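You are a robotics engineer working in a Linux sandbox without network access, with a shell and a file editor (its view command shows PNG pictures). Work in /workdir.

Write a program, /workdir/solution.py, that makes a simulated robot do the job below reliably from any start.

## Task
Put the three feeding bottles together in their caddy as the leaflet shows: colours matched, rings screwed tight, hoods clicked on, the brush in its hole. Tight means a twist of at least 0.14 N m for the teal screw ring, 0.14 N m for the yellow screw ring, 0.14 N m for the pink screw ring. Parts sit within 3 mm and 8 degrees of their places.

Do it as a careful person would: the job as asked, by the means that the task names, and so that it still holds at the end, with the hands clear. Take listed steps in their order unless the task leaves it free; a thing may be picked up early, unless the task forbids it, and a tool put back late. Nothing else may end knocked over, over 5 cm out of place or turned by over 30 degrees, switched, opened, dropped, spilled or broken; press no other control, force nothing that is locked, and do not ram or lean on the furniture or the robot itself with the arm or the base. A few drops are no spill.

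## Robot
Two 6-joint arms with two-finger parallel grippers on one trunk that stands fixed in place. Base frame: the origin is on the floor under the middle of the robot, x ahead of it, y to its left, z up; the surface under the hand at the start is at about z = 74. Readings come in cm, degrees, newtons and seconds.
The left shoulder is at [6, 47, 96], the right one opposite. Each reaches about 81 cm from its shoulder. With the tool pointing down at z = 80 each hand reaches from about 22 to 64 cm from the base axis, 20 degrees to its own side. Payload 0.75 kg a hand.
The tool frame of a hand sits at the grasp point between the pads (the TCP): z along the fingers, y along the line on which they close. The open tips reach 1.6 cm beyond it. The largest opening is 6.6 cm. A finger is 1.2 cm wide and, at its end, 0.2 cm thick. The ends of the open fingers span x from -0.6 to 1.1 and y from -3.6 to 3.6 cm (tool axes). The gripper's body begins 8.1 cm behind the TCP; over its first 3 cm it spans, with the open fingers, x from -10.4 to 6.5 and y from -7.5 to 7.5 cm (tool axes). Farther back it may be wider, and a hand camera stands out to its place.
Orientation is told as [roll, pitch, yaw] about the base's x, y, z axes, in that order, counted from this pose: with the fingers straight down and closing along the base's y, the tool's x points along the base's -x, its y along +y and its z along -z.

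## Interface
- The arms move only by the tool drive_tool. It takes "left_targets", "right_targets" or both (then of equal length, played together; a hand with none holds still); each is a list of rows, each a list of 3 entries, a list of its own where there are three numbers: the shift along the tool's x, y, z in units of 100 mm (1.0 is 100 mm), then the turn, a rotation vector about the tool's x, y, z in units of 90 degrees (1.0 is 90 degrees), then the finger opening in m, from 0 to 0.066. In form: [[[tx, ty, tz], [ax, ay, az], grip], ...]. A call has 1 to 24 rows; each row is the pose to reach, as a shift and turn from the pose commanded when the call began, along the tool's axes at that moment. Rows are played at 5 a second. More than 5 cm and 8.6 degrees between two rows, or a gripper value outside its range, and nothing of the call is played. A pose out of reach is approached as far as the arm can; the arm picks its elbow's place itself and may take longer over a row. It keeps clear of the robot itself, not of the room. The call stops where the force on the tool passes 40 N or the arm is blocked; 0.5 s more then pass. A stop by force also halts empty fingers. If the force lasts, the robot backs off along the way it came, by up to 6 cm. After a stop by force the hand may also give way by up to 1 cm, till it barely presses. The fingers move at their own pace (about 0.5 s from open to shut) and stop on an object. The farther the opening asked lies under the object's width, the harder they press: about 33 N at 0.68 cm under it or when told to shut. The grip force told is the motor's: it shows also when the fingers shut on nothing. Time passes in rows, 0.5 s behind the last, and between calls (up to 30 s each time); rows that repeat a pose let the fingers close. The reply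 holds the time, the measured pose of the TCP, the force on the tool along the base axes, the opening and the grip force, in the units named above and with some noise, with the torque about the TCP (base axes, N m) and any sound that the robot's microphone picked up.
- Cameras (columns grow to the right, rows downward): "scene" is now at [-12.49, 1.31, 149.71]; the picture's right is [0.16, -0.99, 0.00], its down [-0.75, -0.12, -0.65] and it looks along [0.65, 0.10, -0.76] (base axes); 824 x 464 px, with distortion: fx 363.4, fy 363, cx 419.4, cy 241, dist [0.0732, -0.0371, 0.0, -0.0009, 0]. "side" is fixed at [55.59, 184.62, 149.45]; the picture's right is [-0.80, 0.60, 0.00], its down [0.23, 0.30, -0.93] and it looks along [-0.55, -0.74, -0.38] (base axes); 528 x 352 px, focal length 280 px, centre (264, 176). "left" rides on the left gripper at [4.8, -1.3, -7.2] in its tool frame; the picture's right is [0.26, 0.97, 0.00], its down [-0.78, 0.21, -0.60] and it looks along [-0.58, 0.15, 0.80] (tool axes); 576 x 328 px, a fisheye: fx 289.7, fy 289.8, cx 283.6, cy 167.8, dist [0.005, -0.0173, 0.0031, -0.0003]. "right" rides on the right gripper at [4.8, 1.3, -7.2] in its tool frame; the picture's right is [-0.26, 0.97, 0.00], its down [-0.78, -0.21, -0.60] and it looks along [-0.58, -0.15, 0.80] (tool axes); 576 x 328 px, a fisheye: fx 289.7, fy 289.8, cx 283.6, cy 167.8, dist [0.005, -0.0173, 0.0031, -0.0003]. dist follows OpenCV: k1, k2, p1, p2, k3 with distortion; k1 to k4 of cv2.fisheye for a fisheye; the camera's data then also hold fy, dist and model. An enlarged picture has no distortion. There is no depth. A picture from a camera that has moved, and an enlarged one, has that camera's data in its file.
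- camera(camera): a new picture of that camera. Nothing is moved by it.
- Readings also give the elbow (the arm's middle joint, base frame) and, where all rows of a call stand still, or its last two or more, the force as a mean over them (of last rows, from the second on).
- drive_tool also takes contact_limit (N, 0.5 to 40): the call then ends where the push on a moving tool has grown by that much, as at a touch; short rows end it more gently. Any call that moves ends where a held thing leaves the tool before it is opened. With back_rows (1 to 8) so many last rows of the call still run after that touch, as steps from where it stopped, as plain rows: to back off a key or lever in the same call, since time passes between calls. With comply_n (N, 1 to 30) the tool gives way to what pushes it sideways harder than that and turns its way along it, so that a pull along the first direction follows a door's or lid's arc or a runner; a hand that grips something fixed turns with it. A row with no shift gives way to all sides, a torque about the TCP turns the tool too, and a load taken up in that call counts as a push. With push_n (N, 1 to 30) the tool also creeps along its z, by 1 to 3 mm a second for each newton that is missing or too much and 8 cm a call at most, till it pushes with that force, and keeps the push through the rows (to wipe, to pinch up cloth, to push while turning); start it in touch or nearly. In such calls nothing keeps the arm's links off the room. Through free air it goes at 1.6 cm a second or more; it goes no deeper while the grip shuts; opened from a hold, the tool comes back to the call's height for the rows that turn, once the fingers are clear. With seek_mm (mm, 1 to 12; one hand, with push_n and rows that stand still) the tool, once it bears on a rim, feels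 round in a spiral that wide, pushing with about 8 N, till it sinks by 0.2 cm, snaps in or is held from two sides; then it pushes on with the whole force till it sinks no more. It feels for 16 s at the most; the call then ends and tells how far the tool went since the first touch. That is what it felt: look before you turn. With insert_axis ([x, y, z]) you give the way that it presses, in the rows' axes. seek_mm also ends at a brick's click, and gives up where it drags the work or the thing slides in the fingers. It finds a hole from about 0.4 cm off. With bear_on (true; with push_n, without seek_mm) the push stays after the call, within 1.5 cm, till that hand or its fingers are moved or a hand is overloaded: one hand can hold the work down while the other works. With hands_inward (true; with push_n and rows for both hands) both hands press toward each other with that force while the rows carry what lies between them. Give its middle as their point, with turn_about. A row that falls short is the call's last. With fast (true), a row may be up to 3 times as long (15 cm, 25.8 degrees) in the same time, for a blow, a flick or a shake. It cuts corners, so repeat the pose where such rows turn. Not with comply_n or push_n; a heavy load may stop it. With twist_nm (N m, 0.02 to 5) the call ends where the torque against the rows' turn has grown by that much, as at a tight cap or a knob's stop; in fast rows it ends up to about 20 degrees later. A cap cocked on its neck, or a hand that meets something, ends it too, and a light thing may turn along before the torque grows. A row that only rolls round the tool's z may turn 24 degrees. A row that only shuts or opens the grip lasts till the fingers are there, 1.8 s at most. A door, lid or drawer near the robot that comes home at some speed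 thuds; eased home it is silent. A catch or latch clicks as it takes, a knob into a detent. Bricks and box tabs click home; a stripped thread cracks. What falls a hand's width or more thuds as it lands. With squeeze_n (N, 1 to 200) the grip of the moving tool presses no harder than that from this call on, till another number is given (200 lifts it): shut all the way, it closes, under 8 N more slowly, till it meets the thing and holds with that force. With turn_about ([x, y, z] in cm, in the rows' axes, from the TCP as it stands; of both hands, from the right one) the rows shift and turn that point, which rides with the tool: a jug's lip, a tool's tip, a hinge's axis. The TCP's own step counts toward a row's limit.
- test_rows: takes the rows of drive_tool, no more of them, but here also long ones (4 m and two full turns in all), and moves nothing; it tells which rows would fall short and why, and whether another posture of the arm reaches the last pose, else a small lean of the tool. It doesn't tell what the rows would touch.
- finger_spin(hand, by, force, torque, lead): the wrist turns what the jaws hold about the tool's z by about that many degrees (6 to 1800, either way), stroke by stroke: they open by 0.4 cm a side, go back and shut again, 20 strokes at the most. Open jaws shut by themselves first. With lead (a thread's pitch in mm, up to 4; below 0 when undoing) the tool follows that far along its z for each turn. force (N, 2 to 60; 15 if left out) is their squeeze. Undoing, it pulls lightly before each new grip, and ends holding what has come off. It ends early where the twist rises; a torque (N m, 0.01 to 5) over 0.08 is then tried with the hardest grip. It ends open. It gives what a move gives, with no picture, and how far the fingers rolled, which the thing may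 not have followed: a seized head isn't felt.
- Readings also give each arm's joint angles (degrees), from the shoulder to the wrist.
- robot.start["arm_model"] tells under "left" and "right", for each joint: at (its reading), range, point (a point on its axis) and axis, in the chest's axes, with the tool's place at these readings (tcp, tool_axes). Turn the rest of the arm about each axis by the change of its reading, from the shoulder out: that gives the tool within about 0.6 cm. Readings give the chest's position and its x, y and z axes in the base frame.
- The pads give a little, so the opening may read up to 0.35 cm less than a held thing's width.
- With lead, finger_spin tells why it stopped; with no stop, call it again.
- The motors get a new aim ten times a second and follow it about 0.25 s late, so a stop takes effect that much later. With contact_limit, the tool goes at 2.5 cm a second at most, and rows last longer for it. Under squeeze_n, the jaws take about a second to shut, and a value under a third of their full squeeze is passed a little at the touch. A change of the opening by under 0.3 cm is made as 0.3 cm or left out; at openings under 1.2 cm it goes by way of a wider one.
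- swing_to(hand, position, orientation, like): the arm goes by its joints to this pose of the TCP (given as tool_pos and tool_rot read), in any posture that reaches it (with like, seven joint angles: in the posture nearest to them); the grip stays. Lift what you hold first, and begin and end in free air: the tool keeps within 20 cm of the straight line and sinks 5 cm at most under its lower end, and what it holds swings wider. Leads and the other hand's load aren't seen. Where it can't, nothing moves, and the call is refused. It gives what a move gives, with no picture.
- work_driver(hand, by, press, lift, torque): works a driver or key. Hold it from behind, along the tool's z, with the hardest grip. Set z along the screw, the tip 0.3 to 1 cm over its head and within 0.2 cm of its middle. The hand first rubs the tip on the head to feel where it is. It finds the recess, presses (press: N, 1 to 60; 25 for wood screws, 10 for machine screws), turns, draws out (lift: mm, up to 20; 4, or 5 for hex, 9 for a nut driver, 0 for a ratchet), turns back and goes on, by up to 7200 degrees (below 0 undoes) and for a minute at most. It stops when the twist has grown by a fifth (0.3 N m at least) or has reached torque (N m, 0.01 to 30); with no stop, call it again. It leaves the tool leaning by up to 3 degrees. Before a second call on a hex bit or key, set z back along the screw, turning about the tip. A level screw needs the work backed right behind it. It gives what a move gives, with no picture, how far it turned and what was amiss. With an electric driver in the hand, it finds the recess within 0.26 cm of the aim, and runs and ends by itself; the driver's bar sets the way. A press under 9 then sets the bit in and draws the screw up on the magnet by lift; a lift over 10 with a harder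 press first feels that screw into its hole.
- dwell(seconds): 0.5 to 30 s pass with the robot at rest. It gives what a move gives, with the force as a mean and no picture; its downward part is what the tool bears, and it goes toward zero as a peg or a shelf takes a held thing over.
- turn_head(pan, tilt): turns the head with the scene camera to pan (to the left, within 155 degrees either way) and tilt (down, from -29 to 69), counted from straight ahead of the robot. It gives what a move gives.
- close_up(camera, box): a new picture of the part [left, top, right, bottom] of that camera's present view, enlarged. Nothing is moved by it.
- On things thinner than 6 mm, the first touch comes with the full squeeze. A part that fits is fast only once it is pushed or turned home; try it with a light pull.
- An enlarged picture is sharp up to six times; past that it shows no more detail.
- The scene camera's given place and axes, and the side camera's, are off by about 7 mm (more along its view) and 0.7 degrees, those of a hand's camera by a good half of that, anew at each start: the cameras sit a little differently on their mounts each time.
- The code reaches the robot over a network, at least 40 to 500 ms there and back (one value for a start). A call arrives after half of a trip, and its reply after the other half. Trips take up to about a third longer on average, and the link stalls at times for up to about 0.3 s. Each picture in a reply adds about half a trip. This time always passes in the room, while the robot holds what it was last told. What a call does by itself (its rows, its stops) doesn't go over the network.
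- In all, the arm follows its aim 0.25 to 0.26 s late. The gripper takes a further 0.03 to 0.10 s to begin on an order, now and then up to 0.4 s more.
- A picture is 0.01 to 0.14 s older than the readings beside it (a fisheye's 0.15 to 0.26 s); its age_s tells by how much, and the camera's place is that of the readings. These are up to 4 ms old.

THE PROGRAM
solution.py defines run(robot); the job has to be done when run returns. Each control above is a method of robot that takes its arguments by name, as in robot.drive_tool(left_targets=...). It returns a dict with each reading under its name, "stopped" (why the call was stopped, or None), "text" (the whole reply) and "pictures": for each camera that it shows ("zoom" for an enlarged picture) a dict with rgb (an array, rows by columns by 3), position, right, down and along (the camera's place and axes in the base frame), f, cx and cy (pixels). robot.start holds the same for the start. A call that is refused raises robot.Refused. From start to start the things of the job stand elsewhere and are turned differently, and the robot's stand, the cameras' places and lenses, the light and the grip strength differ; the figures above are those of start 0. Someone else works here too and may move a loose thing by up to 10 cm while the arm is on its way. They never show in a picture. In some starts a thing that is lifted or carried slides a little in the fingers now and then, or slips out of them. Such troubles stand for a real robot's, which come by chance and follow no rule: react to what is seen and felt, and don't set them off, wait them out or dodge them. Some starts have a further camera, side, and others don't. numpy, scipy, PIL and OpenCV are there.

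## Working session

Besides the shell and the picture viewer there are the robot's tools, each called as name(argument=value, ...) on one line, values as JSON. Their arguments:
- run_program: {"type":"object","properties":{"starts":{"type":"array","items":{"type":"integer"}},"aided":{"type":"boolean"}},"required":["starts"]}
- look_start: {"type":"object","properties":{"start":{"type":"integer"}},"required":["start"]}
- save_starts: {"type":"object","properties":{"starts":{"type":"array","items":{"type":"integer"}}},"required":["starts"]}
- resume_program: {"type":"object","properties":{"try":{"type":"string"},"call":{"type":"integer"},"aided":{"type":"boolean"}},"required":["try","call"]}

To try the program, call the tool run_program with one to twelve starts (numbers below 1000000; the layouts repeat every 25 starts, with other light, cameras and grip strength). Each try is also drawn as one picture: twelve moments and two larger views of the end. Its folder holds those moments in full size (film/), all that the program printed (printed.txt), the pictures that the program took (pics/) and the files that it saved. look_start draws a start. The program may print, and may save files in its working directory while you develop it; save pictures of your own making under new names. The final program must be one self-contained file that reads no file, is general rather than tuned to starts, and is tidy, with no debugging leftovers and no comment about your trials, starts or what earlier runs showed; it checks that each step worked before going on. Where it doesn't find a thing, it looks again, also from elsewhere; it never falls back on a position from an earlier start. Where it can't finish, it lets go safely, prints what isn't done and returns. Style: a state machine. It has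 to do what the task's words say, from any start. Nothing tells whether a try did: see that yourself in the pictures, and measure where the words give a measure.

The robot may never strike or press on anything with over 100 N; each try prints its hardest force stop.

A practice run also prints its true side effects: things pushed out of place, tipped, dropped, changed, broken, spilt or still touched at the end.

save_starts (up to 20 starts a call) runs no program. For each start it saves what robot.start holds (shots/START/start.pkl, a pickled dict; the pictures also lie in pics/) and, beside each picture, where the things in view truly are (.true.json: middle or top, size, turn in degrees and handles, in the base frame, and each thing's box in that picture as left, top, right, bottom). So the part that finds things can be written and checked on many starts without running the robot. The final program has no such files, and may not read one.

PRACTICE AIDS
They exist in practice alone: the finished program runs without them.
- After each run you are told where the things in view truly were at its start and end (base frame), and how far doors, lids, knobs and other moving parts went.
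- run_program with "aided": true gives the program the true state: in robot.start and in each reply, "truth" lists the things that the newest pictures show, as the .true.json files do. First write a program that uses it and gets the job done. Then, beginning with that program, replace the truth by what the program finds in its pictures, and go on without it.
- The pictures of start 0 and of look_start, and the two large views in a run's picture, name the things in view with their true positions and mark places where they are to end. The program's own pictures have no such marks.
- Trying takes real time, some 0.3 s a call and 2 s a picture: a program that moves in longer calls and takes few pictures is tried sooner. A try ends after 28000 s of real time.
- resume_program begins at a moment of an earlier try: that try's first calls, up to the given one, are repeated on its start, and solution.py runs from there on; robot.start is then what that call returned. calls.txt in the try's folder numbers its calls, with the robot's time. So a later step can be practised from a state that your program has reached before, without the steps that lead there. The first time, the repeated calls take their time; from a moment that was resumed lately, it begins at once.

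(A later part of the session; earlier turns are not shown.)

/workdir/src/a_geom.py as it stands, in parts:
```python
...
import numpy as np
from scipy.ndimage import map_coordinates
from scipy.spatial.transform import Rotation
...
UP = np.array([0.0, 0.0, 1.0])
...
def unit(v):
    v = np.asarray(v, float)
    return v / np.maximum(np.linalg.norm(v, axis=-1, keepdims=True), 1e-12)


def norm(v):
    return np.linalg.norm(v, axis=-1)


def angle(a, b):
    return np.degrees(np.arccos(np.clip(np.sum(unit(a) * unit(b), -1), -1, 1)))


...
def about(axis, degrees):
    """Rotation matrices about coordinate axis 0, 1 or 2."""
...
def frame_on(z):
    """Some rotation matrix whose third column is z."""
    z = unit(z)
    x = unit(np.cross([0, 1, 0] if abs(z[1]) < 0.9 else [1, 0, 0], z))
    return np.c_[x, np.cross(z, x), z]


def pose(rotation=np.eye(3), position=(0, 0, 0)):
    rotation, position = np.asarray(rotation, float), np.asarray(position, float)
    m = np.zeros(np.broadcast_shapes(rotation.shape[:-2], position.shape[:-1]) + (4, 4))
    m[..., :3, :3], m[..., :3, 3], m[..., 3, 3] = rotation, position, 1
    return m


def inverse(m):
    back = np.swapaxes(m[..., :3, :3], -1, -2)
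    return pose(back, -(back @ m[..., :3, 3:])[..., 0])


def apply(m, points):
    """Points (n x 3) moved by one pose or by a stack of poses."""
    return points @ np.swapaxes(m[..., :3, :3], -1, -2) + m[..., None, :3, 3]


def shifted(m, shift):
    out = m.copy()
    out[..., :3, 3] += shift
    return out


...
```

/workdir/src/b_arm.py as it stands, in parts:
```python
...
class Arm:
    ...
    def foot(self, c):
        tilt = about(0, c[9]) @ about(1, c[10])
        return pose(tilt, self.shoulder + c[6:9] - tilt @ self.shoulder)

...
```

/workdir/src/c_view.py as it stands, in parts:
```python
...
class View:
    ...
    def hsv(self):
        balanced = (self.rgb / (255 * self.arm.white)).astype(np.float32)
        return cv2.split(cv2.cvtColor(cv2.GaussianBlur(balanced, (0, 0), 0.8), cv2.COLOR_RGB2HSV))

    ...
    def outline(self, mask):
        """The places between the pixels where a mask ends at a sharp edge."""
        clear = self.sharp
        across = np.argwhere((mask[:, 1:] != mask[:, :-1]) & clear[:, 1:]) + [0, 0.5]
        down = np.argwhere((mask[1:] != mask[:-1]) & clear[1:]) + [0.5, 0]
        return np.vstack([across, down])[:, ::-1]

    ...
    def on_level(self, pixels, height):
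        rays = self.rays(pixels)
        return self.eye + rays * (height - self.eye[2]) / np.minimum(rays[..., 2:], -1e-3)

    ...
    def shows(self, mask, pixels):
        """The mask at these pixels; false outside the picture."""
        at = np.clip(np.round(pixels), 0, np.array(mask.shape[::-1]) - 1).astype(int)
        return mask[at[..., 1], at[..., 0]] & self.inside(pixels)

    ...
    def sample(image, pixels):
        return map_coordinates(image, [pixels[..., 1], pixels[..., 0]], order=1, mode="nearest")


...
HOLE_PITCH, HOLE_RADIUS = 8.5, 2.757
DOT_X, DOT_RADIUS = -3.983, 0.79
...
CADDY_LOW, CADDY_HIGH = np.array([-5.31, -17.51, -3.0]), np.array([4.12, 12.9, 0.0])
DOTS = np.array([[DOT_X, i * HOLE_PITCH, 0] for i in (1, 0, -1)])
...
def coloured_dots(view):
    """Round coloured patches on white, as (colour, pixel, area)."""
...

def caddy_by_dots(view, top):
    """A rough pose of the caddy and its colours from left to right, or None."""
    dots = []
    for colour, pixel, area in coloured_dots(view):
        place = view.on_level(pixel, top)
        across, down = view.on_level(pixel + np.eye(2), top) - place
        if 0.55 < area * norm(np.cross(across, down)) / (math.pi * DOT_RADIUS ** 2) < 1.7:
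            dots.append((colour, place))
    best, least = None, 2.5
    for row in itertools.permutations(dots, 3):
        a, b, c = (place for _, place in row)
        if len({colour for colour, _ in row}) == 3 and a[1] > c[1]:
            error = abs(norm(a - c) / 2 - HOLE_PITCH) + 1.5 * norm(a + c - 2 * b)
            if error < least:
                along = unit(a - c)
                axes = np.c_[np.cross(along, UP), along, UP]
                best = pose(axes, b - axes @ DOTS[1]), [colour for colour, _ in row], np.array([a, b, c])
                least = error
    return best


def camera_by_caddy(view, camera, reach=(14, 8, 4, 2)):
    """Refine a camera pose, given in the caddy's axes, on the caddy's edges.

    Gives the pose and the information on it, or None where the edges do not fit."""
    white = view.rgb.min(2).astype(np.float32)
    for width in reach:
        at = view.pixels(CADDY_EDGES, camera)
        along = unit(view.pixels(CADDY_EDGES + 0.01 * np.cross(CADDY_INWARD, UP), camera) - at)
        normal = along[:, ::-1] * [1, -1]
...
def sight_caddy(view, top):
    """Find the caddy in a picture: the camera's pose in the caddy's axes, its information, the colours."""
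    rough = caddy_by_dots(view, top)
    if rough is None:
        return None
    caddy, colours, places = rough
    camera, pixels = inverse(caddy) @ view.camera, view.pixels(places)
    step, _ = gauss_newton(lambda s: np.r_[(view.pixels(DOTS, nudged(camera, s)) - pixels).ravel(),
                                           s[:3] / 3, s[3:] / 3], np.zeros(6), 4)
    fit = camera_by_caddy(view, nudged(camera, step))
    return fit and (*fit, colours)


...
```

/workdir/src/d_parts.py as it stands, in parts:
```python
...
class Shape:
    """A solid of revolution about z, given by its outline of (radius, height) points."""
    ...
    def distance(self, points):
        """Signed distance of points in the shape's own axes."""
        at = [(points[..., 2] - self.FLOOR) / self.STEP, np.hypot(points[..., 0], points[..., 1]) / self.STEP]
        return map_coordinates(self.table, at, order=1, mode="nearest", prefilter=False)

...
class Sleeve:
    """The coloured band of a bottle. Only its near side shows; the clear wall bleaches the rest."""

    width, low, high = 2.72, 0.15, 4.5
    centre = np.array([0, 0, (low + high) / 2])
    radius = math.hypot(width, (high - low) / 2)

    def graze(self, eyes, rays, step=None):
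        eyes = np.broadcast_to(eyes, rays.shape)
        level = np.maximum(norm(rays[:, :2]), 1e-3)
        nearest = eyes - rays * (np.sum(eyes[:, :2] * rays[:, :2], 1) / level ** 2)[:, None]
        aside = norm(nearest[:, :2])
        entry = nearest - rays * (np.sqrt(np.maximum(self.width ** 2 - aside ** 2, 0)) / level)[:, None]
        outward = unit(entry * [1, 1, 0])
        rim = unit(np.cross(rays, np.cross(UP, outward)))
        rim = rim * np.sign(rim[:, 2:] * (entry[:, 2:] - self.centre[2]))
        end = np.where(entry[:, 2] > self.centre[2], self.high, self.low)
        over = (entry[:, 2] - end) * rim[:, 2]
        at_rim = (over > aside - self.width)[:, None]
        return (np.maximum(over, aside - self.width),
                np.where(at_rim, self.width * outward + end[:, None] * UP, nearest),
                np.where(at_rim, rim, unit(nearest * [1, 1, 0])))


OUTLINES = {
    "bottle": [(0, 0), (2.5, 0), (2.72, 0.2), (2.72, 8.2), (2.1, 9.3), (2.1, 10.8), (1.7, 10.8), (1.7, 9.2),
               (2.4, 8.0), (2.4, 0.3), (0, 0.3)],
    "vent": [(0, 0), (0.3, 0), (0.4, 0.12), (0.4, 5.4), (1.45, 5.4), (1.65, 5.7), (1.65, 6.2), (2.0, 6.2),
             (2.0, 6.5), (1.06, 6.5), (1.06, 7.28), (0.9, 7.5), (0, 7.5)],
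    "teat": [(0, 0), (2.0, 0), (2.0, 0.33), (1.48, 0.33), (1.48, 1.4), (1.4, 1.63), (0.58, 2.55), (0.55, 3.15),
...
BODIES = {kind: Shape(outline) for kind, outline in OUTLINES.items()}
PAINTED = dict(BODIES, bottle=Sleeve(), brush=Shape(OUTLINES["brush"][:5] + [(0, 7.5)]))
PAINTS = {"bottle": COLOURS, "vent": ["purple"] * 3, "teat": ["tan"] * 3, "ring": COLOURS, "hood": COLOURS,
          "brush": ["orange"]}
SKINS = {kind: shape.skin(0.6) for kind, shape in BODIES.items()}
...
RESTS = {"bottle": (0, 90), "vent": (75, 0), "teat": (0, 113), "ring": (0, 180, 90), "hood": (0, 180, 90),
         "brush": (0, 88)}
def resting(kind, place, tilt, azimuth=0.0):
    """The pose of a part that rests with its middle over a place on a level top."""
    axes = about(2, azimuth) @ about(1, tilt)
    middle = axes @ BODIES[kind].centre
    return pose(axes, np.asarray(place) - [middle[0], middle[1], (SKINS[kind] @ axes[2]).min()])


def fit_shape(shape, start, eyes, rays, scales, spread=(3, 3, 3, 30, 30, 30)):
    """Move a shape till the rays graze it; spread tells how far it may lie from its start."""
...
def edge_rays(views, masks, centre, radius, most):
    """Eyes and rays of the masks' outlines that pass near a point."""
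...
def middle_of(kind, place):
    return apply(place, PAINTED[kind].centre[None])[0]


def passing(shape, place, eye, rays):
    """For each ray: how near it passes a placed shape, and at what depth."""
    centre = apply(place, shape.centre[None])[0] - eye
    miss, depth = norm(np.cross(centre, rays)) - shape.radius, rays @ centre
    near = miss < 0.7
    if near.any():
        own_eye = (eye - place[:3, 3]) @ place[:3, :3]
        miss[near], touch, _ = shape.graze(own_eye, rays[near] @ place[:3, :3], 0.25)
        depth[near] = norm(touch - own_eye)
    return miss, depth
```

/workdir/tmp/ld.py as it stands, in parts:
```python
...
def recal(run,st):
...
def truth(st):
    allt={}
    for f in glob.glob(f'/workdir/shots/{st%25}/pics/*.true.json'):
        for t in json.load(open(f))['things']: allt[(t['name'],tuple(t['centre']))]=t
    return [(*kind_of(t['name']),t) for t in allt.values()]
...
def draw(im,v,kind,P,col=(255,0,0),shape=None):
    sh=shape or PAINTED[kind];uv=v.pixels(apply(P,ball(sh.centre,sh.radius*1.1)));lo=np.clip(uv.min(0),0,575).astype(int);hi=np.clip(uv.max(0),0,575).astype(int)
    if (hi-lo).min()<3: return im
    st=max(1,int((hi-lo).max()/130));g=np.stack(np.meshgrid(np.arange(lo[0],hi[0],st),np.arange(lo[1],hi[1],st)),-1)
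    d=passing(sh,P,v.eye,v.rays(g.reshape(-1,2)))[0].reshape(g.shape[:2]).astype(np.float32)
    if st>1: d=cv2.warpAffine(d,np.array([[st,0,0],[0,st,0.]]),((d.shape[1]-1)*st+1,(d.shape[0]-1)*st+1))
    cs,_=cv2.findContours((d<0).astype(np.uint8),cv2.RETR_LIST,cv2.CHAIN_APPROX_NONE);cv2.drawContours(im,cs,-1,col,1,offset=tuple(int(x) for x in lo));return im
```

View /workdir/tmp/a.png

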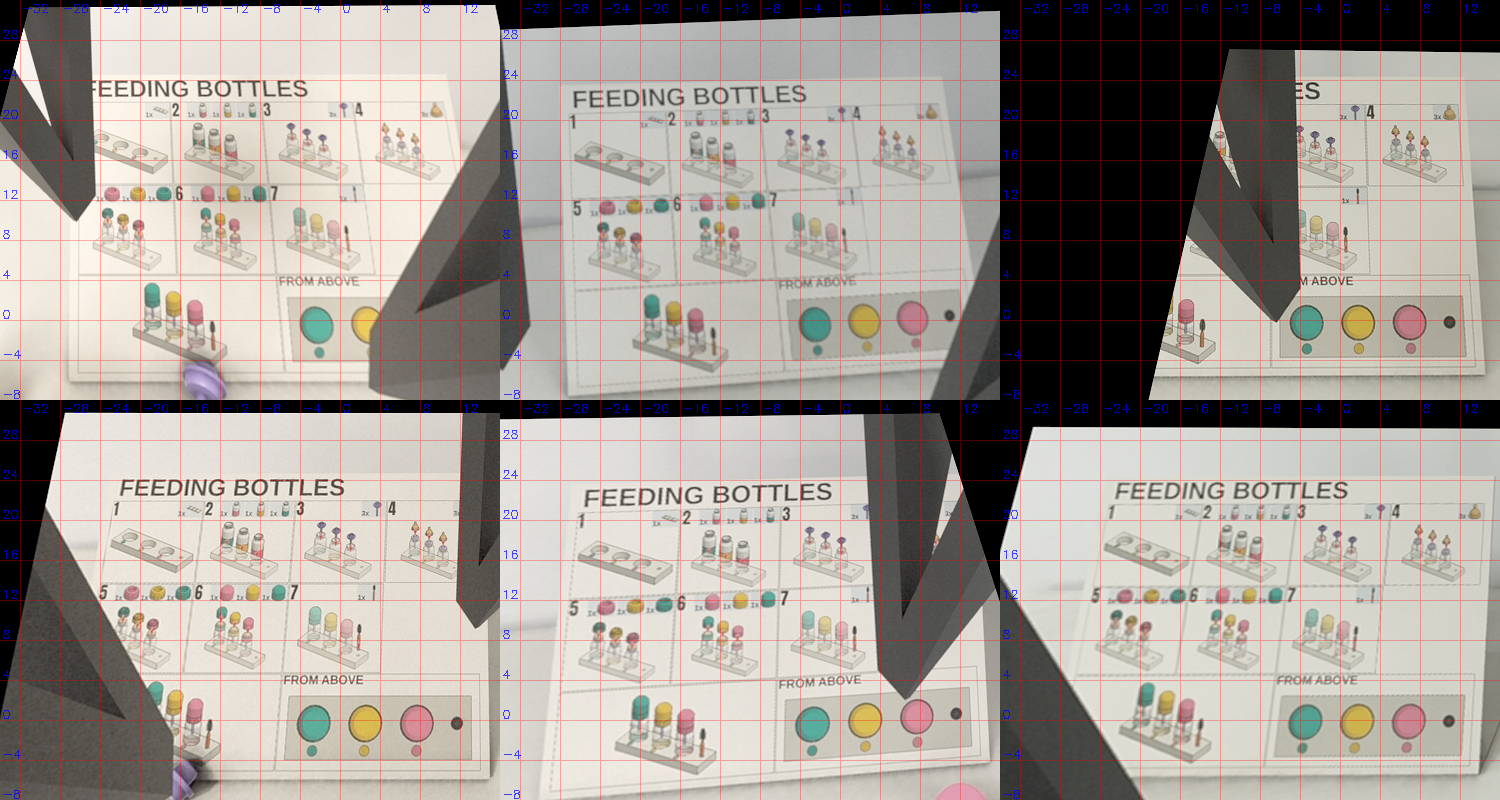

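```bash
cd /workdir && python - <<'EOF'
s=open('src/d_parts.py').read()
s=s.replace('''    width, low, high = 2.72, 0.15, 4.5''','''    width, low, high = 2.72, 0.1, 4.55''')
s=s.replace('''        entry = nearest - rays * (np.sqrt(np.maximum(self.width ** 2 - aside ** 2, 0)) / level)[:, None]
''','''        chord = rays * (np.sqrt(np.maximum(self.width ** 2 - aside ** 2, 0)) / level)[:, None]
        entry, leaving = nearest - chord, nearest + chord
        by_bottom = (eyes[:, 2] < self.low) & (entry[:, 2] < self.centre[2])
        entry = np.where(by_bottom[:, None], leaving, entry)
        entry[by_bottom, 2] = np.minimum(entry[by_bottom, 2], self.centre[2] - 0.01)
''')
s=s.replace('''"""The coloured band of a bottle. Only its near side shows; the clear wall bleaches the rest."""''','''"""The coloured cup round a bottle's foot. Only its outside shows; the clear wall bleaches the rest."""''')
open('src/d_parts.py','w').write(s)
s=open('src/c_view.py').read()
a=s.index("def caddy_by_dots");b=s.index("def camera_by_caddy")
s=s[:a]+'''def row_of_dots(view, height, radius, pitch):
    """Three evenly spaced dots of the three colours: the row's pose, its colours from the left, its places."""
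    dots = []
    for colour, pixel, area in coloured_dots(view):
        place = view.on_level(pixel, height)
        across, down = view.on_level(pixel + np.eye(2), height) - place
        if 0.5 < area * norm(np.cross(across, down)) / (math.pi * radius ** 2) < 2.2:
            dots.append((colour, place))
    best, least = None, 0.29 * pitch
    for row in itertools.permutations(dots, 3):
        a, b, c = (place for _, place in row)
        if len({colour for colour, _ in row}) == 3 and a[1] > c[1]:
            error = abs(norm(a - c) / 2 - pitch) + 1.5 * norm(a + c - 2 * b)
            if error < least:
                along = unit(a - c)
                axes = np.c_[np.cross(along, UP), along, UP]
                best, least = (pose(axes, b), [colour for colour, _ in row], np.array([a, b, c])), error
    return best


'''+s[b:]
s=s.replace('''    rough = caddy_by_dots(view, top)
    if rough is None:
        return None
    caddy, colours, places = rough
    camera, pixels = inverse(caddy) @ view.camera, view.pixels(places)''','''    rough = row_of_dots(view, top, DOT_RADIUS, HOLE_PITCH)
    if rough is None:
        return None
    row, colours, places = rough
    camera, pixels = shifted(inverse(row) @ view.camera, DOTS[1]), view.pixels(places)''')
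open('src/c_view.py','w').write(s)
EOF
cat > src/e_scene.py <<'EOF'


# ---------------------------------------------------------------- the scene

MAT_LEVEL, TABLE_LEVEL = -3.0, -4.0
PEG = Shape([(0, 0), (1.05, 0), (1.05, 5), (0, 5)])
BRUSH_STAND = Shape([(0.65, 0), (1.2, 0), (1.2, 2), (0.65, 2)])
# The leaflet leans back; its axes start at the middle one of the three discs printed on it.
DISC_LEVEL, DISC_RADIUS, DISC_PITCH, LEAFLET_LEAN = 0.9, 1.6, 5.15, 30
LEAFLET_LOW, LEAFLET_HIGH = np.array([0, -12.9, -5.8]), np.array([12, 29.5, 24.2])


class Part:
    def __init__(self, kind, paint):
        self.kind, self.paint = kind, paint
        self.pose = None
        self.seated = False

    def __str__(self):
        return f"{self.paint} {self.kind}"

    @property
    def middle(self):
        return apply(self.pose, BODIES[self.kind].centre[None])[0]


class Scene:
    """What is known of the work place: the fixtures and where each part is."""

    def __init__(self, caddy):
        self.caddy = caddy
        self.table = caddy[2, 3] + TABLE_LEVEL
        self.parts = [Part(kind, paint) for kind, paints in PAINTS.items() for paint in paints]
        self.boxes = {"caddy": (caddy, CADDY_LOW, CADDY_HIGH)}
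        self.posts = []

    # -- fixtures

    def from_above(self, views, level, measure, cell):
        """A measure of each view, laid on a level of the caddy's axes: the grid and a layer for each view."""
        grid = np.stack(np.meshgrid(np.arange(-32, 24, cell), np.arange(-56, 56, cell), [level], indexing="ij"), -1)
        grid, layers = grid[:, :, 0], []
        for view in views:
            pixels = view.pixels(apply(self.caddy, grid))
            layers.append(np.where(view.shows(~view.blind, pixels),
                                   view.sample(measure(view).astype(np.float32), pixels), np.nan))
        return grid, np.array(layers)

    def find_fixtures(self, views):
        """Find the mat, the hollow pegs on it and the leaflet."""
        grid, layers = self.from_above(views, MAT_LEVEL, lambda view: view.masks["blue"], 0.4)
        blue = np.nansum(layers, 0) > 0.5 * np.sum(layers >= 0, 0)
        blue = cv2.morphologyEx(blue.astype(np.uint8), cv2.MORPH_OPEN, np.ones((5, 5)))
        _, labels, stats, _ = cv2.connectedComponentsWithStats(blue)
        cells = grid[labels == 1 + np.argmax(stats[1:, 4]), :2]
        low, high = np.percentile(cells, [0.5, 99.5], axis=0) + [[-0.3], [0.3]]
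        self.boxes["mat"] = (self.caddy, np.r_[low, TABLE_LEVEL], np.r_[high, MAT_LEVEL])

        top = MAT_LEVEL + PEG.outline[:, 1].max()
        grid, shades = self.from_above(views, top, lambda view: view.hsv[2] * (view.hsv[1] > 0.12), 0.15)
        _, blues = self.from_above(views, top, lambda view: view.masks["blue"], 0.15)
        radius = 0.15 * np.hypot(*np.mgrid[-6:7, -6:7])
        bore, rim = (kernel / kernel.sum() for kernel in (radius < 0.35, (radius > 0.6) & (radius < 0.9)))
        votes = sum((cv2.filter2D(shade, -1, bore) < 0.68 * cv2.filter2D(shade, -1, rim))
                    & (cv2.filter2D(blue, -1, rim) > 0.85)
                    for shade, blue in zip(np.nan_to_num(shades), np.nan_to_num(blues)))
        votes = cv2.GaussianBlur(votes.astype(np.float32), (0, 0), 1.5)
        peaks = (votes == cv2.dilate(votes, np.ones((21, 21)))) & (votes > 0.3 * votes.max()) & (votes > 1.2)
        self.posts = [(PEG, self.caddy @ pose(position=[x, y, MAT_LEVEL])) for x, y, _ in grid[peaks]]

        rows = [row_of_dots(view, self.caddy[2, 3] + DISC_LEVEL, DISC_RADIUS, DISC_PITCH) for view in views]
        rows = [row[0] for row in rows if row and (inverse(self.caddy) @ row[0])[0, 3] > CADDY_HIGH[0] + 4]
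        if rows:
            row = np.median(rows, 0)
            axes = about(2, math.degrees(math.atan2(row[1, 0], row[0, 0]))) @ about(1, LEAFLET_LEAN)
            self.boxes["leaflet"] = (pose(axes, row[:3, 3]), LEAFLET_LOW, LEAFLET_HIGH)

    def floor_at(self, point):
        """The height of the mat or the table under a point."""
        _, low, high = self.boxes["mat"]
        local = apply(inverse(self.caddy), np.asarray(point)[None])[0, :2]
        return self.caddy[2, 3] + MAT_LEVEL if np.all((local > low[:2]) & (local < high[:2])) else self.table

    def solids(self, without=()):
        return self.posts + [(BODIES[part.kind], part.pose) for part in self.parts
                             if part.pose is not None and part not in without]

    def clearance(self, points, without=(), cap=4.0):
        """The distance of points from everything known, up to a cap."""
        flat = points.reshape(-1, 3)
        least = np.minimum(flat[:, 2] - self.table, cap)
        for name, (place, low, high) in self.boxes.items():
            if name not in without:
                beyond = abs(apply(inverse(place), flat) - (low + high) / 2) - (high - low) / 2
                least = np.minimum(least, norm(np.maximum(beyond, 0)) + np.minimum(beyond.max(1), 0))
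        low, high = flat.min(0), flat.max(0)
        for shape, place in self.solids(without):
            centre, reach = apply(place, shape.centre[None])[0], shape.radius + cap
            if np.all((centre > low - reach) & (centre < high + reach)):
                near = np.einsum("ij,ij->i", flat - centre, flat - centre) < reach ** 2
                least[near] = np.minimum(least[near], shape.distance(apply(inverse(place), flat[near])))
        return least.reshape(points.shape[:-1])

    def hidden(self, eye, rays, depths, without=()):
        """Which rays meet something known before their depth."""
        blocked = np.zeros(len(rays), bool)
        for shape, place in self.solids(without):
            miss, depth = passing(shape, place, eye, rays, 0.1)
            blocked |= (miss < 0.1) & (depth < depths)
        for place, low, high in self.boxes.values():
            way = rays @ place[:3, :3] + 1e-9
            crossings = (np.array([low, high])[:, None] - apply(inverse(place), eye[None])) / way
            enters, leaves = crossings.min(0).max(1), crossings.max(0).min(1)
            blocked |= (enters < leaves) & (enters > 0) & (enters < depths)
        return blocked

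    # -- parts

    def agreement(self, kind, place, views, masks, without):
        """How well a placed part covers its colour (0 to 1), and how many views' worth of it is in sight."""
        shape, centre = PAINTED[kind], middle_of(kind, place)
        spots = np.stack(np.meshgrid(*[np.linspace(-1, 1, 34) * (shape.radius + 0.7)] * 2, [0]), -1).reshape(-1, 3)
        hits = total = sight = 0.0
        for view, mask in zip(views, masks):
            if angle(centre - view.eye, view.camera[:3, 2]) > 55:
                continue
            points = centre + spots @ frame_on(centre - view.eye).T
            miss, depth = passing(shape, place, view.eye, unit(points - view.eye))
            points, miss, depth = points[miss < 0.5], miss[miss < 0.5], depth[miss < 0.5]
            pixels, within = view.pixels(points), miss < 0
            painted, plain = view.shows(mask, pixels), view.shows(~view.blind, pixels)
            if not (plain & within).any():
                continue
            plain &= (painted & within) | ~self.hidden(view.eye, unit(points - view.eye), depth, without)
            hits += np.sum(painted & within) / within.sum()
            total += np.sum(plain & (within | painted)) / within.sum()
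            sight += np.sum(plain & within) / within.sum()
        return hits / max(total, 0.05), sight

    def unexplained(self, view, paint, without=()):
        """The pixels of a colour that no known part accounts for."""
        mask = view.masks[paint].copy()
        pixels = np.argwhere(mask[::3, ::3]) * 3
        taken = np.zeros(mask[::3, ::3].shape, np.uint8)
        for part in self.parts:
            if part.paint == paint and part.pose is not None and part not in without and len(pixels):
                shape = SOLID_BOTTLE if part.kind == "bottle" else BODIES[part.kind]
                under = passing(shape, part.pose, view.eye, view.rays(pixels[:, ::-1]), 0.2)[0] < 0.15
                taken[tuple(pixels[under].T // 3)] = 1
        taken = cv2.dilate(np.kron(taken, np.ones((3, 3), np.uint8)), np.ones((3, 3)))
        return mask & (taken[:mask.shape[0], :mask.shape[1]] == 0)

    @staticmethod
    def refined(kind, place, views, masks, scales=(0.4, 0.25, 0.15, 0.1, 0.07, 0.05, 0.05), most=200, **options):
        shape = PAINTED[kind]
        eyes, rays = edge_rays(views, masks, middle_of(kind, place), shape.radius + 0.3 + 2 * scales[0], most)
        return fit_shape(shape, place, eyes, rays, scales, **options) if len(rays) > 15 else place

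    def guesses(self, paint, view, mask, pixel):
        """Parts of a colour that fit the patch at a pixel of one view, the best of each kind first."""
        found = []
        for kind in [kind for kind in PAINTS if paint in PAINTS[kind]]:
            fits, shape = [], PAINTED[kind]
            floor = self.floor_at(view.on_level(pixel, self.table + 2.5))
            eyes, rays = edge_rays([view], [mask], view.on_level(pixel, floor + 2), 2 * shape.radius, 110)
            for tilt in RESTS[kind] if len(rays) > 15 else ():
                for azimuth in range(0, 360, 45) if tilt % 180 else [0]:
                    start = resting(kind, [0, 0, floor], tilt, azimuth)
                    thick = apply(start, np.array([[0, 0, 6.2 if kind == "vent" else shape.centre[2]]]))[0]
                    start = shifted(start, view.on_level(pixel, thick[2]) - thick)
                    place = fit_shape(shape, start, eyes, rays, (1.2, 0.8, 0.6, 0.4, 0.3, 0.2, 0.12),
                                      (3, 3, 0.25, 6, 6, 30))
                    fits.append((self.agreement(kind, place, [view], [mask], ())[0], kind, place))
            found += sorted(fits, key=lambda fit: -fit[0])[:2]
        best = max([fit[0] for fit in found], default=0)
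        return [fit[1:] for fit in found if fit[0] > max(0.4, best - 0.2)]

    def patches(self, views, masks):
        """The thickest points of coloured patches over the work place, thickest first: (view number, pixel)."""
        found = []
        for number, (view, mask) in enumerate(zip(views, masks)):
            thickness = cv2.distanceTransform(filled(mask).astype(np.uint8), cv2.DIST_L2, 3)
            count, labels = cv2.connectedComponents(filled(mask).astype(np.uint8))
            for label, pixel in enumerate(maximum_position(thickness, labels, range(1, count)), 1):
                place = view.on_level(pixel[::-1], self.table + 3)
                scale = norm(place - view.eye) / view.lens["f"]
                local = apply(inverse(self.caddy), place[None])[0]
                if (np.sum(labels == label) * scale ** 2 > 2.4 and thickness[pixel] * scale > 0.3
                        and abs(local[0]) < 38 and abs(local[1]) < 66):
                    found.append((-thickness[pixel] * scale, number, pixel[::-1]))
        return [(number, np.array(pixel, float)) for _, number, pixel in sorted(found)]

    def search(self, paint, views, unconfirmed):
        """Explain patches of a colour by parts that are lost or not confirmed; gives the parts found."""
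        found, tried = [], []
        while True:
            free = [part for part in self.parts if part.paint == paint and part not in found
                    and (part.pose is None or part in unconfirmed)]
            if not free:
                return found
            masks = [self.unexplained(view, paint) for view in views]
            for number, pixel in self.patches(views, masks):
                spot = views[number].on_level(pixel, self.table + 3)
                if sum(norm(spot - old) < (3 if n == number else 1.5) * (1 + (n == number)) / 2 and 1 + 2 * (n == number)
                       for n, old in tried) >= 3:
                    continue
                tried.append((number, spot))
                fits = [(kind, self.refined(kind, place, views, masks, most=90))
                        for kind, place in self.guesses(paint, views[number], masks[number], pixel)]
                fits = [(*self.agreement(kind, place, views, masks, ()), kind, place) for kind, place in fits]
                score, sight, kind, place = max(fits, key=lambda fit: fit[0], default=(0, 0, None, None))
                owners = [part for part in free if part.kind == kind]
                if score > 0.66 and sight > 0.7 and owners and self.can_rest(kind, place):
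                    owner = min(owners, key=lambda p: 0 if p.pose is None else norm(p.pose[:3, 3] - place[:3, 3]))
                    owner.pose = self.right_way(kind, place, views)
                    found.append(owner)
                    break
            else:
                return found

    def can_rest(self, kind, place):
        """Whether a part at this pose touches something and sinks into nothing."""
        skin = apply(place, SKINS[kind])
        without = ["caddy"] if kind in ("bottle", "brush") else []
        return (self.clearance(skin).min() < 0.7 and self.clearance(skin, without).min() > -0.8)

    @staticmethod
    def right_way(kind, place, views):
        """A lying bottle's sleeve looks much alike both ways round; the clear body tells which is right."""
        if kind != "bottle" or abs(place[2, 2]) > 0.7:
            return place
        flipped = place @ pose(about(0, 180), [0, 0, Sleeve.low + Sleeve.high])
        heights = np.linspace(5.0, 10.6, 28)
        widths = np.interp(heights, [8.2, 9.3], [2.7, 2.05])

        def evidence(bottle):
            steps = []
            for view in views:
                grey, line = view.hsv[2], apply(bottle, heights[:, None] * UP)
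                across = unit(np.cross(bottle[:3, 2], line - view.eye))
                for side in (1, -1):
                    offsets = side * (widths[:, None] + np.linspace(-0.3, 0.2, 9))
                    pixels = view.pixels(line[:, None] + offsets[..., None] * across[:, None])
                    shades = view.sample(grey, pixels)[view.shows(~view.blind, pixels).all(1)]
                    steps += list(abs(shades[:, 2:] - shades[:, :-2]).max(1))
            return np.percentile(steps, 40) if len(steps) > 10 else 0.012

        return max((place, flipped), key=evidence)

    def observe(self, views):
        """Bring the loose parts up to date with these views; gives those that were seen."""
        seen, unconfirmed = [], []
        for part in self.parts:
            if part.pose is None or part.seated:
                continue
            masks = [view.masks[part.paint] for view in views]
            before, sight = self.agreement(part.kind, part.pose, views, masks, [part])
            if sight < 0.55:
                unconfirmed.append(part)
                continue
            masks = [self.unexplained(view, part.paint, [part]) for view in views]
            place = self.refined(part.kind, part.pose, views, masks, spread=(0.5, 0.5, 0.2, 5, 5, 5))
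            before, after = (self.agreement(part.kind, at, views, masks, [part])[0] for at in (part.pose, place))
            if max(before, after) < 0.6:
                part.pose = None
            else:
                part.pose = place if after > before - 0.02 else part.pose
                seen.append(part)
        for paint in dict.fromkeys(part.paint for part in self.parts):
            seen += self.search(paint, views, unconfirmed)
        return seen


def filled(mask):
    """The mask with its holes closed."""
    outlines, _ = cv2.findContours(mask.astype(np.uint8), cv2.RETR_EXTERNAL, cv2.CHAIN_APPROX_SIMPLE)
    return cv2.drawContours(np.zeros(mask.shape, np.uint8), outlines, -1, 1, -1) > 0
EOF
python - <<'EOF'
s=open('/workdir/src/d_parts.py').read()
s=s.replace("def passing(shape, place, eye, rays):","def passing(shape, place, eye, rays, within=0.7):").replace("near = miss < 0.7","near = (miss < within) & (depth > 0)").replace("    if near.any():\n        own_eye","    miss[~near] = np.maximum(miss[~near], within)\n    if near.any():\n        own_eye")
s=s.replace("PAINTED = dict(","SOLID_BOTTLE = Shape(OUTLINES[\"bottle\"][:6] + [(0, 10.8)])\nPAINTED = dict(")
open('/workdir/src/d_parts.py','w').write(s)
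s=open('/workdir/src/a_geom.py').read()
s=s.replace("import map_coordinates","import map_coordinates, maximum_position")
open('/workdir/src/a_geom.py','w').write(s)
s=open('/workdir/src/e_scene.py').read()
s=s.replace("""                if sum(norm(spot - old) < (3 if n == number else 1.5) * (1 + (n == number)) / 2 and 1 + 2 * (n == number)
                       for n, old in tried) >= 3:
                    continue""","""                earlier = [n for n, old in tried if norm(spot - old) < 2]
                if number in earlier or len(earlier) >= 3:
                    continue""")
open('/workdir/src/e_scene.py','w').write(s)
EOF
cd tmp; export OMP_NUM_THREADS=1 OPENBLAS_NUM_THREADS=1; cat >> ld.py <<'EOF'
def report(sc,T):
    out=[]
    for p in sc.parts:
        if p.pose is None: out.append(f'{p}: LOST');continue
        c=[t for k,cc,t in T if k==p.kind and cc==p.paint]
        if not c: out.append(f'{p}: no truth {p.middle}');continue
        t=min(c,key=lambda t:norm(t['centre']-p.middle))
        out.append(f"{p}: {p.middle-t['centre']} {angle(p.pose[:3,2],UP):.0f}/{t['tilt']}")
    print('; '.join(out))
EOF
cat > t9.py <<'EOF'
from ld import *
import time
for run,st in (('007',0),('007',13),('007',23),('006',9)):
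    caddy,arms,V=recal(run,st);T=truth(st)
    sc=Scene(caddy);S=[v for v in V if v.tag=='survey'];t0=time.time()
    sc.find_fixtures(S);print(st,'mat',sc.boxes['mat'][1:],'pegs',[(inverse(caddy)@p)[:2,3] for s,p in sc.posts],'leaf',(inverse(caddy)@sc.boxes['leaflet'][0])[:3,[1,3]].T if 'leaflet' in sc.boxes else None,round(time.time()-t0,1));t0=time.time()
    sc.observe(S);print(round(time.time()-t0,1));report(sc,T)
EOF
python t9.py
```

```text
0 mat (array([-22.3, -38.3,  -4. ]), array([10.7, 33.5, -3. ])) pegs [array([-15.95,  20.2 ]), array([ 5.05, 20.2 ])] leaf [[-0.    1.    0.  ]
 [42.82  0.46  0.9 ]] 1.6
16.3
teal bottle: LOST; yellow bottle: [-0.33  0.4   0.04] 1/0; pink bottle: [-0.36  0.31  0.18] 0/0; purple vent: [-0.44  0.3  -0.12] 2/0; purple vent: [-0.94  0.72  0.91] 72/75; purple vent: [-0.32  0.35  0.03] 83/84; tan teat: [-0.34  0.17 -0.08] 0/0; tan teat: [-0.44  0.22 -0.21] 1/0; tan teat: [-0.29  0.23 -0.02] 1/0; teal ring: [-0.21  0.29  0.29] 4/0; yellow ring: [-0.23  0.13  0.3 ] 3/0; pink ring: [-0.26  0.21  0.36] 4/0; teal hood: LOST; yellow hood: [-0.09  0.25  0.22] 7/0; pink hood: [-0.13  0.35  0.11] 2/0; orange brush: [-0.54 -0.06 -0.27] 8/0
13 mat (array([-22.3, -38.3,  -4. ]), array([10.7, 33.5, -3. ])) pegs [array([-5.3, 20.2])] leaf [[ 0.13  0.99  0.  ]
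 [19.63 -7.69  0.9 ]] 1.1
17.0
teal bottle: [-0.69  0.43  0.15] 0/0; yellow bottle: [-0.56  0.68  0.02] 2/0; pink bottle: LOST; purple vent: [-0.62  0.3   0.05] 2/0; purple vent: [-0.52  0.32  0.08] 85/85; purple vent: [-0.6   0.73  0.02] 77/76; tan teat: [-0.36  0.46  0.01] 1/0; tan teat: [-0.58  0.44  0.05] 1/0; tan teat: [ -6.28 -46.38  -1.42] 111/0; teal ring: [ 0.04  0.62 -0.07] 2/0; yellow ring: [-0.42  0.28  0.44] 101/0; pink ring: [-0.02  0.46  0.12] 4/0; teal hood: [-0.32  0.32  0.12] 16/19; yellow hood: [-0.44  0.49  0.66] 12/13; pink hood: [-0.23  0.64  0.06] 2/0; orange brush: [-0.24  0.39 -0.21] 0/0
23 mat (array([-22.3, -38.3,  -4. ]), array([11.1, 33.5, -3. ])) pegs [] leaf [[-0.    1.    0.  ]
 [19.37 -1.46  0.9 ]] 1.5
13.3
teal bottle: [0.31 0.4  0.01] 4/0; yellow bottle: [0.35 0.65 0.05] 5/0; pink bottle: LOST; purple vent: [-0.13  0.29  0.3 ] 75/76; purple vent: [0.14 0.5  0.18] 76/76; purple vent: [-0.21  0.42  0.68] 62/66; tan teat: [0.48 0.46 0.29] 13/26; tan teat: [0.31 0.45 0.01] 2/0; tan teat: [ 0.17  0.38 -0.08] 2/0; teal ring: [0.54 0.71 0.15] 4/0; yellow ring: [ 0.9   0.45 -0.  ] 2/0; pink ring: [0.57 0.49 0.13] 3/0; teal hood: [0.57 0.61 0.04] 3/0; yellow hood: [ 0.47  0.41 -0.01] 5/0; pink hood: [ 0.5   0.63 -0.58] 178/0; orange brush: [ 0.41  0.51 -0.31] 8/0
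9 mat (array([-22.3, -37.9,  -4. ]), array([11.1, 33.5, -3. ])) pegs [array([-5.3, 20.2]), array([ 5.2, 20.2])] leaf [[  0.04   1.     0.  ]
 [ 52.85 -11.97   0.9 ]] 1.1
14.0
teal bottle: [-0.03 -0.    0.05] 0/0; yellow bottle: [ 0.02 -0.05 -0.05] 1/0; pink bottle: LOST; purple vent: [-0.13  0.09 -0.06] 73/76; purple vent: [-0.01 -0.01  0.03] 0/0; purple vent: [-0.25 -0.02  0.  ] 75/76; tan teat: [-0.19 -0.09 -0.07] 1/0; tan teat: [-0.19 -0.08 -0.03] 1/0; tan teat: LOST; teal ring: [-0.19 -0.06  0.09] 4/0; yellow ring: [-0.31 -0.03  0.18] 5/0; pink ring: [-0.17 -0.03  0.04] 5/0; teal hood: [-0.22 -0.01  0.02] 2/0; yellow hood: [-0.18 -0.05 -0.07] 3/0; pink hood: [-0.26 -0.13 -0.  ] 2/0; orange brush: LOST
```

```bash
cd /workdir/tmp; export OMP_NUM_THREADS=1 OPENBLAS_NUM_THREADS=1; cat >> ld.py <<'EOF'
def overlay(v,sc,a=.3):
    im=cv2.addWeighted(painted(v),a,v.rgb,1-a,0)
    for p in sc.parts:
        if p.pose is not None and angle(p.middle-v.eye,v.camera[:3,2])<50: draw(im,v,p.kind,p.pose,(255,255,255) if p.seated else (255,0,0))
    for s,P in sc.posts:
        if angle(P[:3,3]-v.eye,v.camera[:3,2])<50: draw(im,v,None,P,(0,255,0),s)
    return im[::-1,::-1]
EOF
cat > t9.py <<'EOF'
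from ld import *
import time
ims=[]
for run,st,ids in (('007',13,(0,2,4,6)),('007',23,(0,1)),('007',0,(0,4,6))):
    caddy,arms,V=recal(run,st);T=truth(st)
    sc=Scene(caddy);S=[v for v in V if v.tag=='survey'];t0=time.time()
    sc.find_fixtures(S);sc.observe(S)
    ims+=[overlay(S[i],sc,.6) for i in ids]
grid(ims,3,size=500)
EOF
python t9.py
```

```text
(no output)
```

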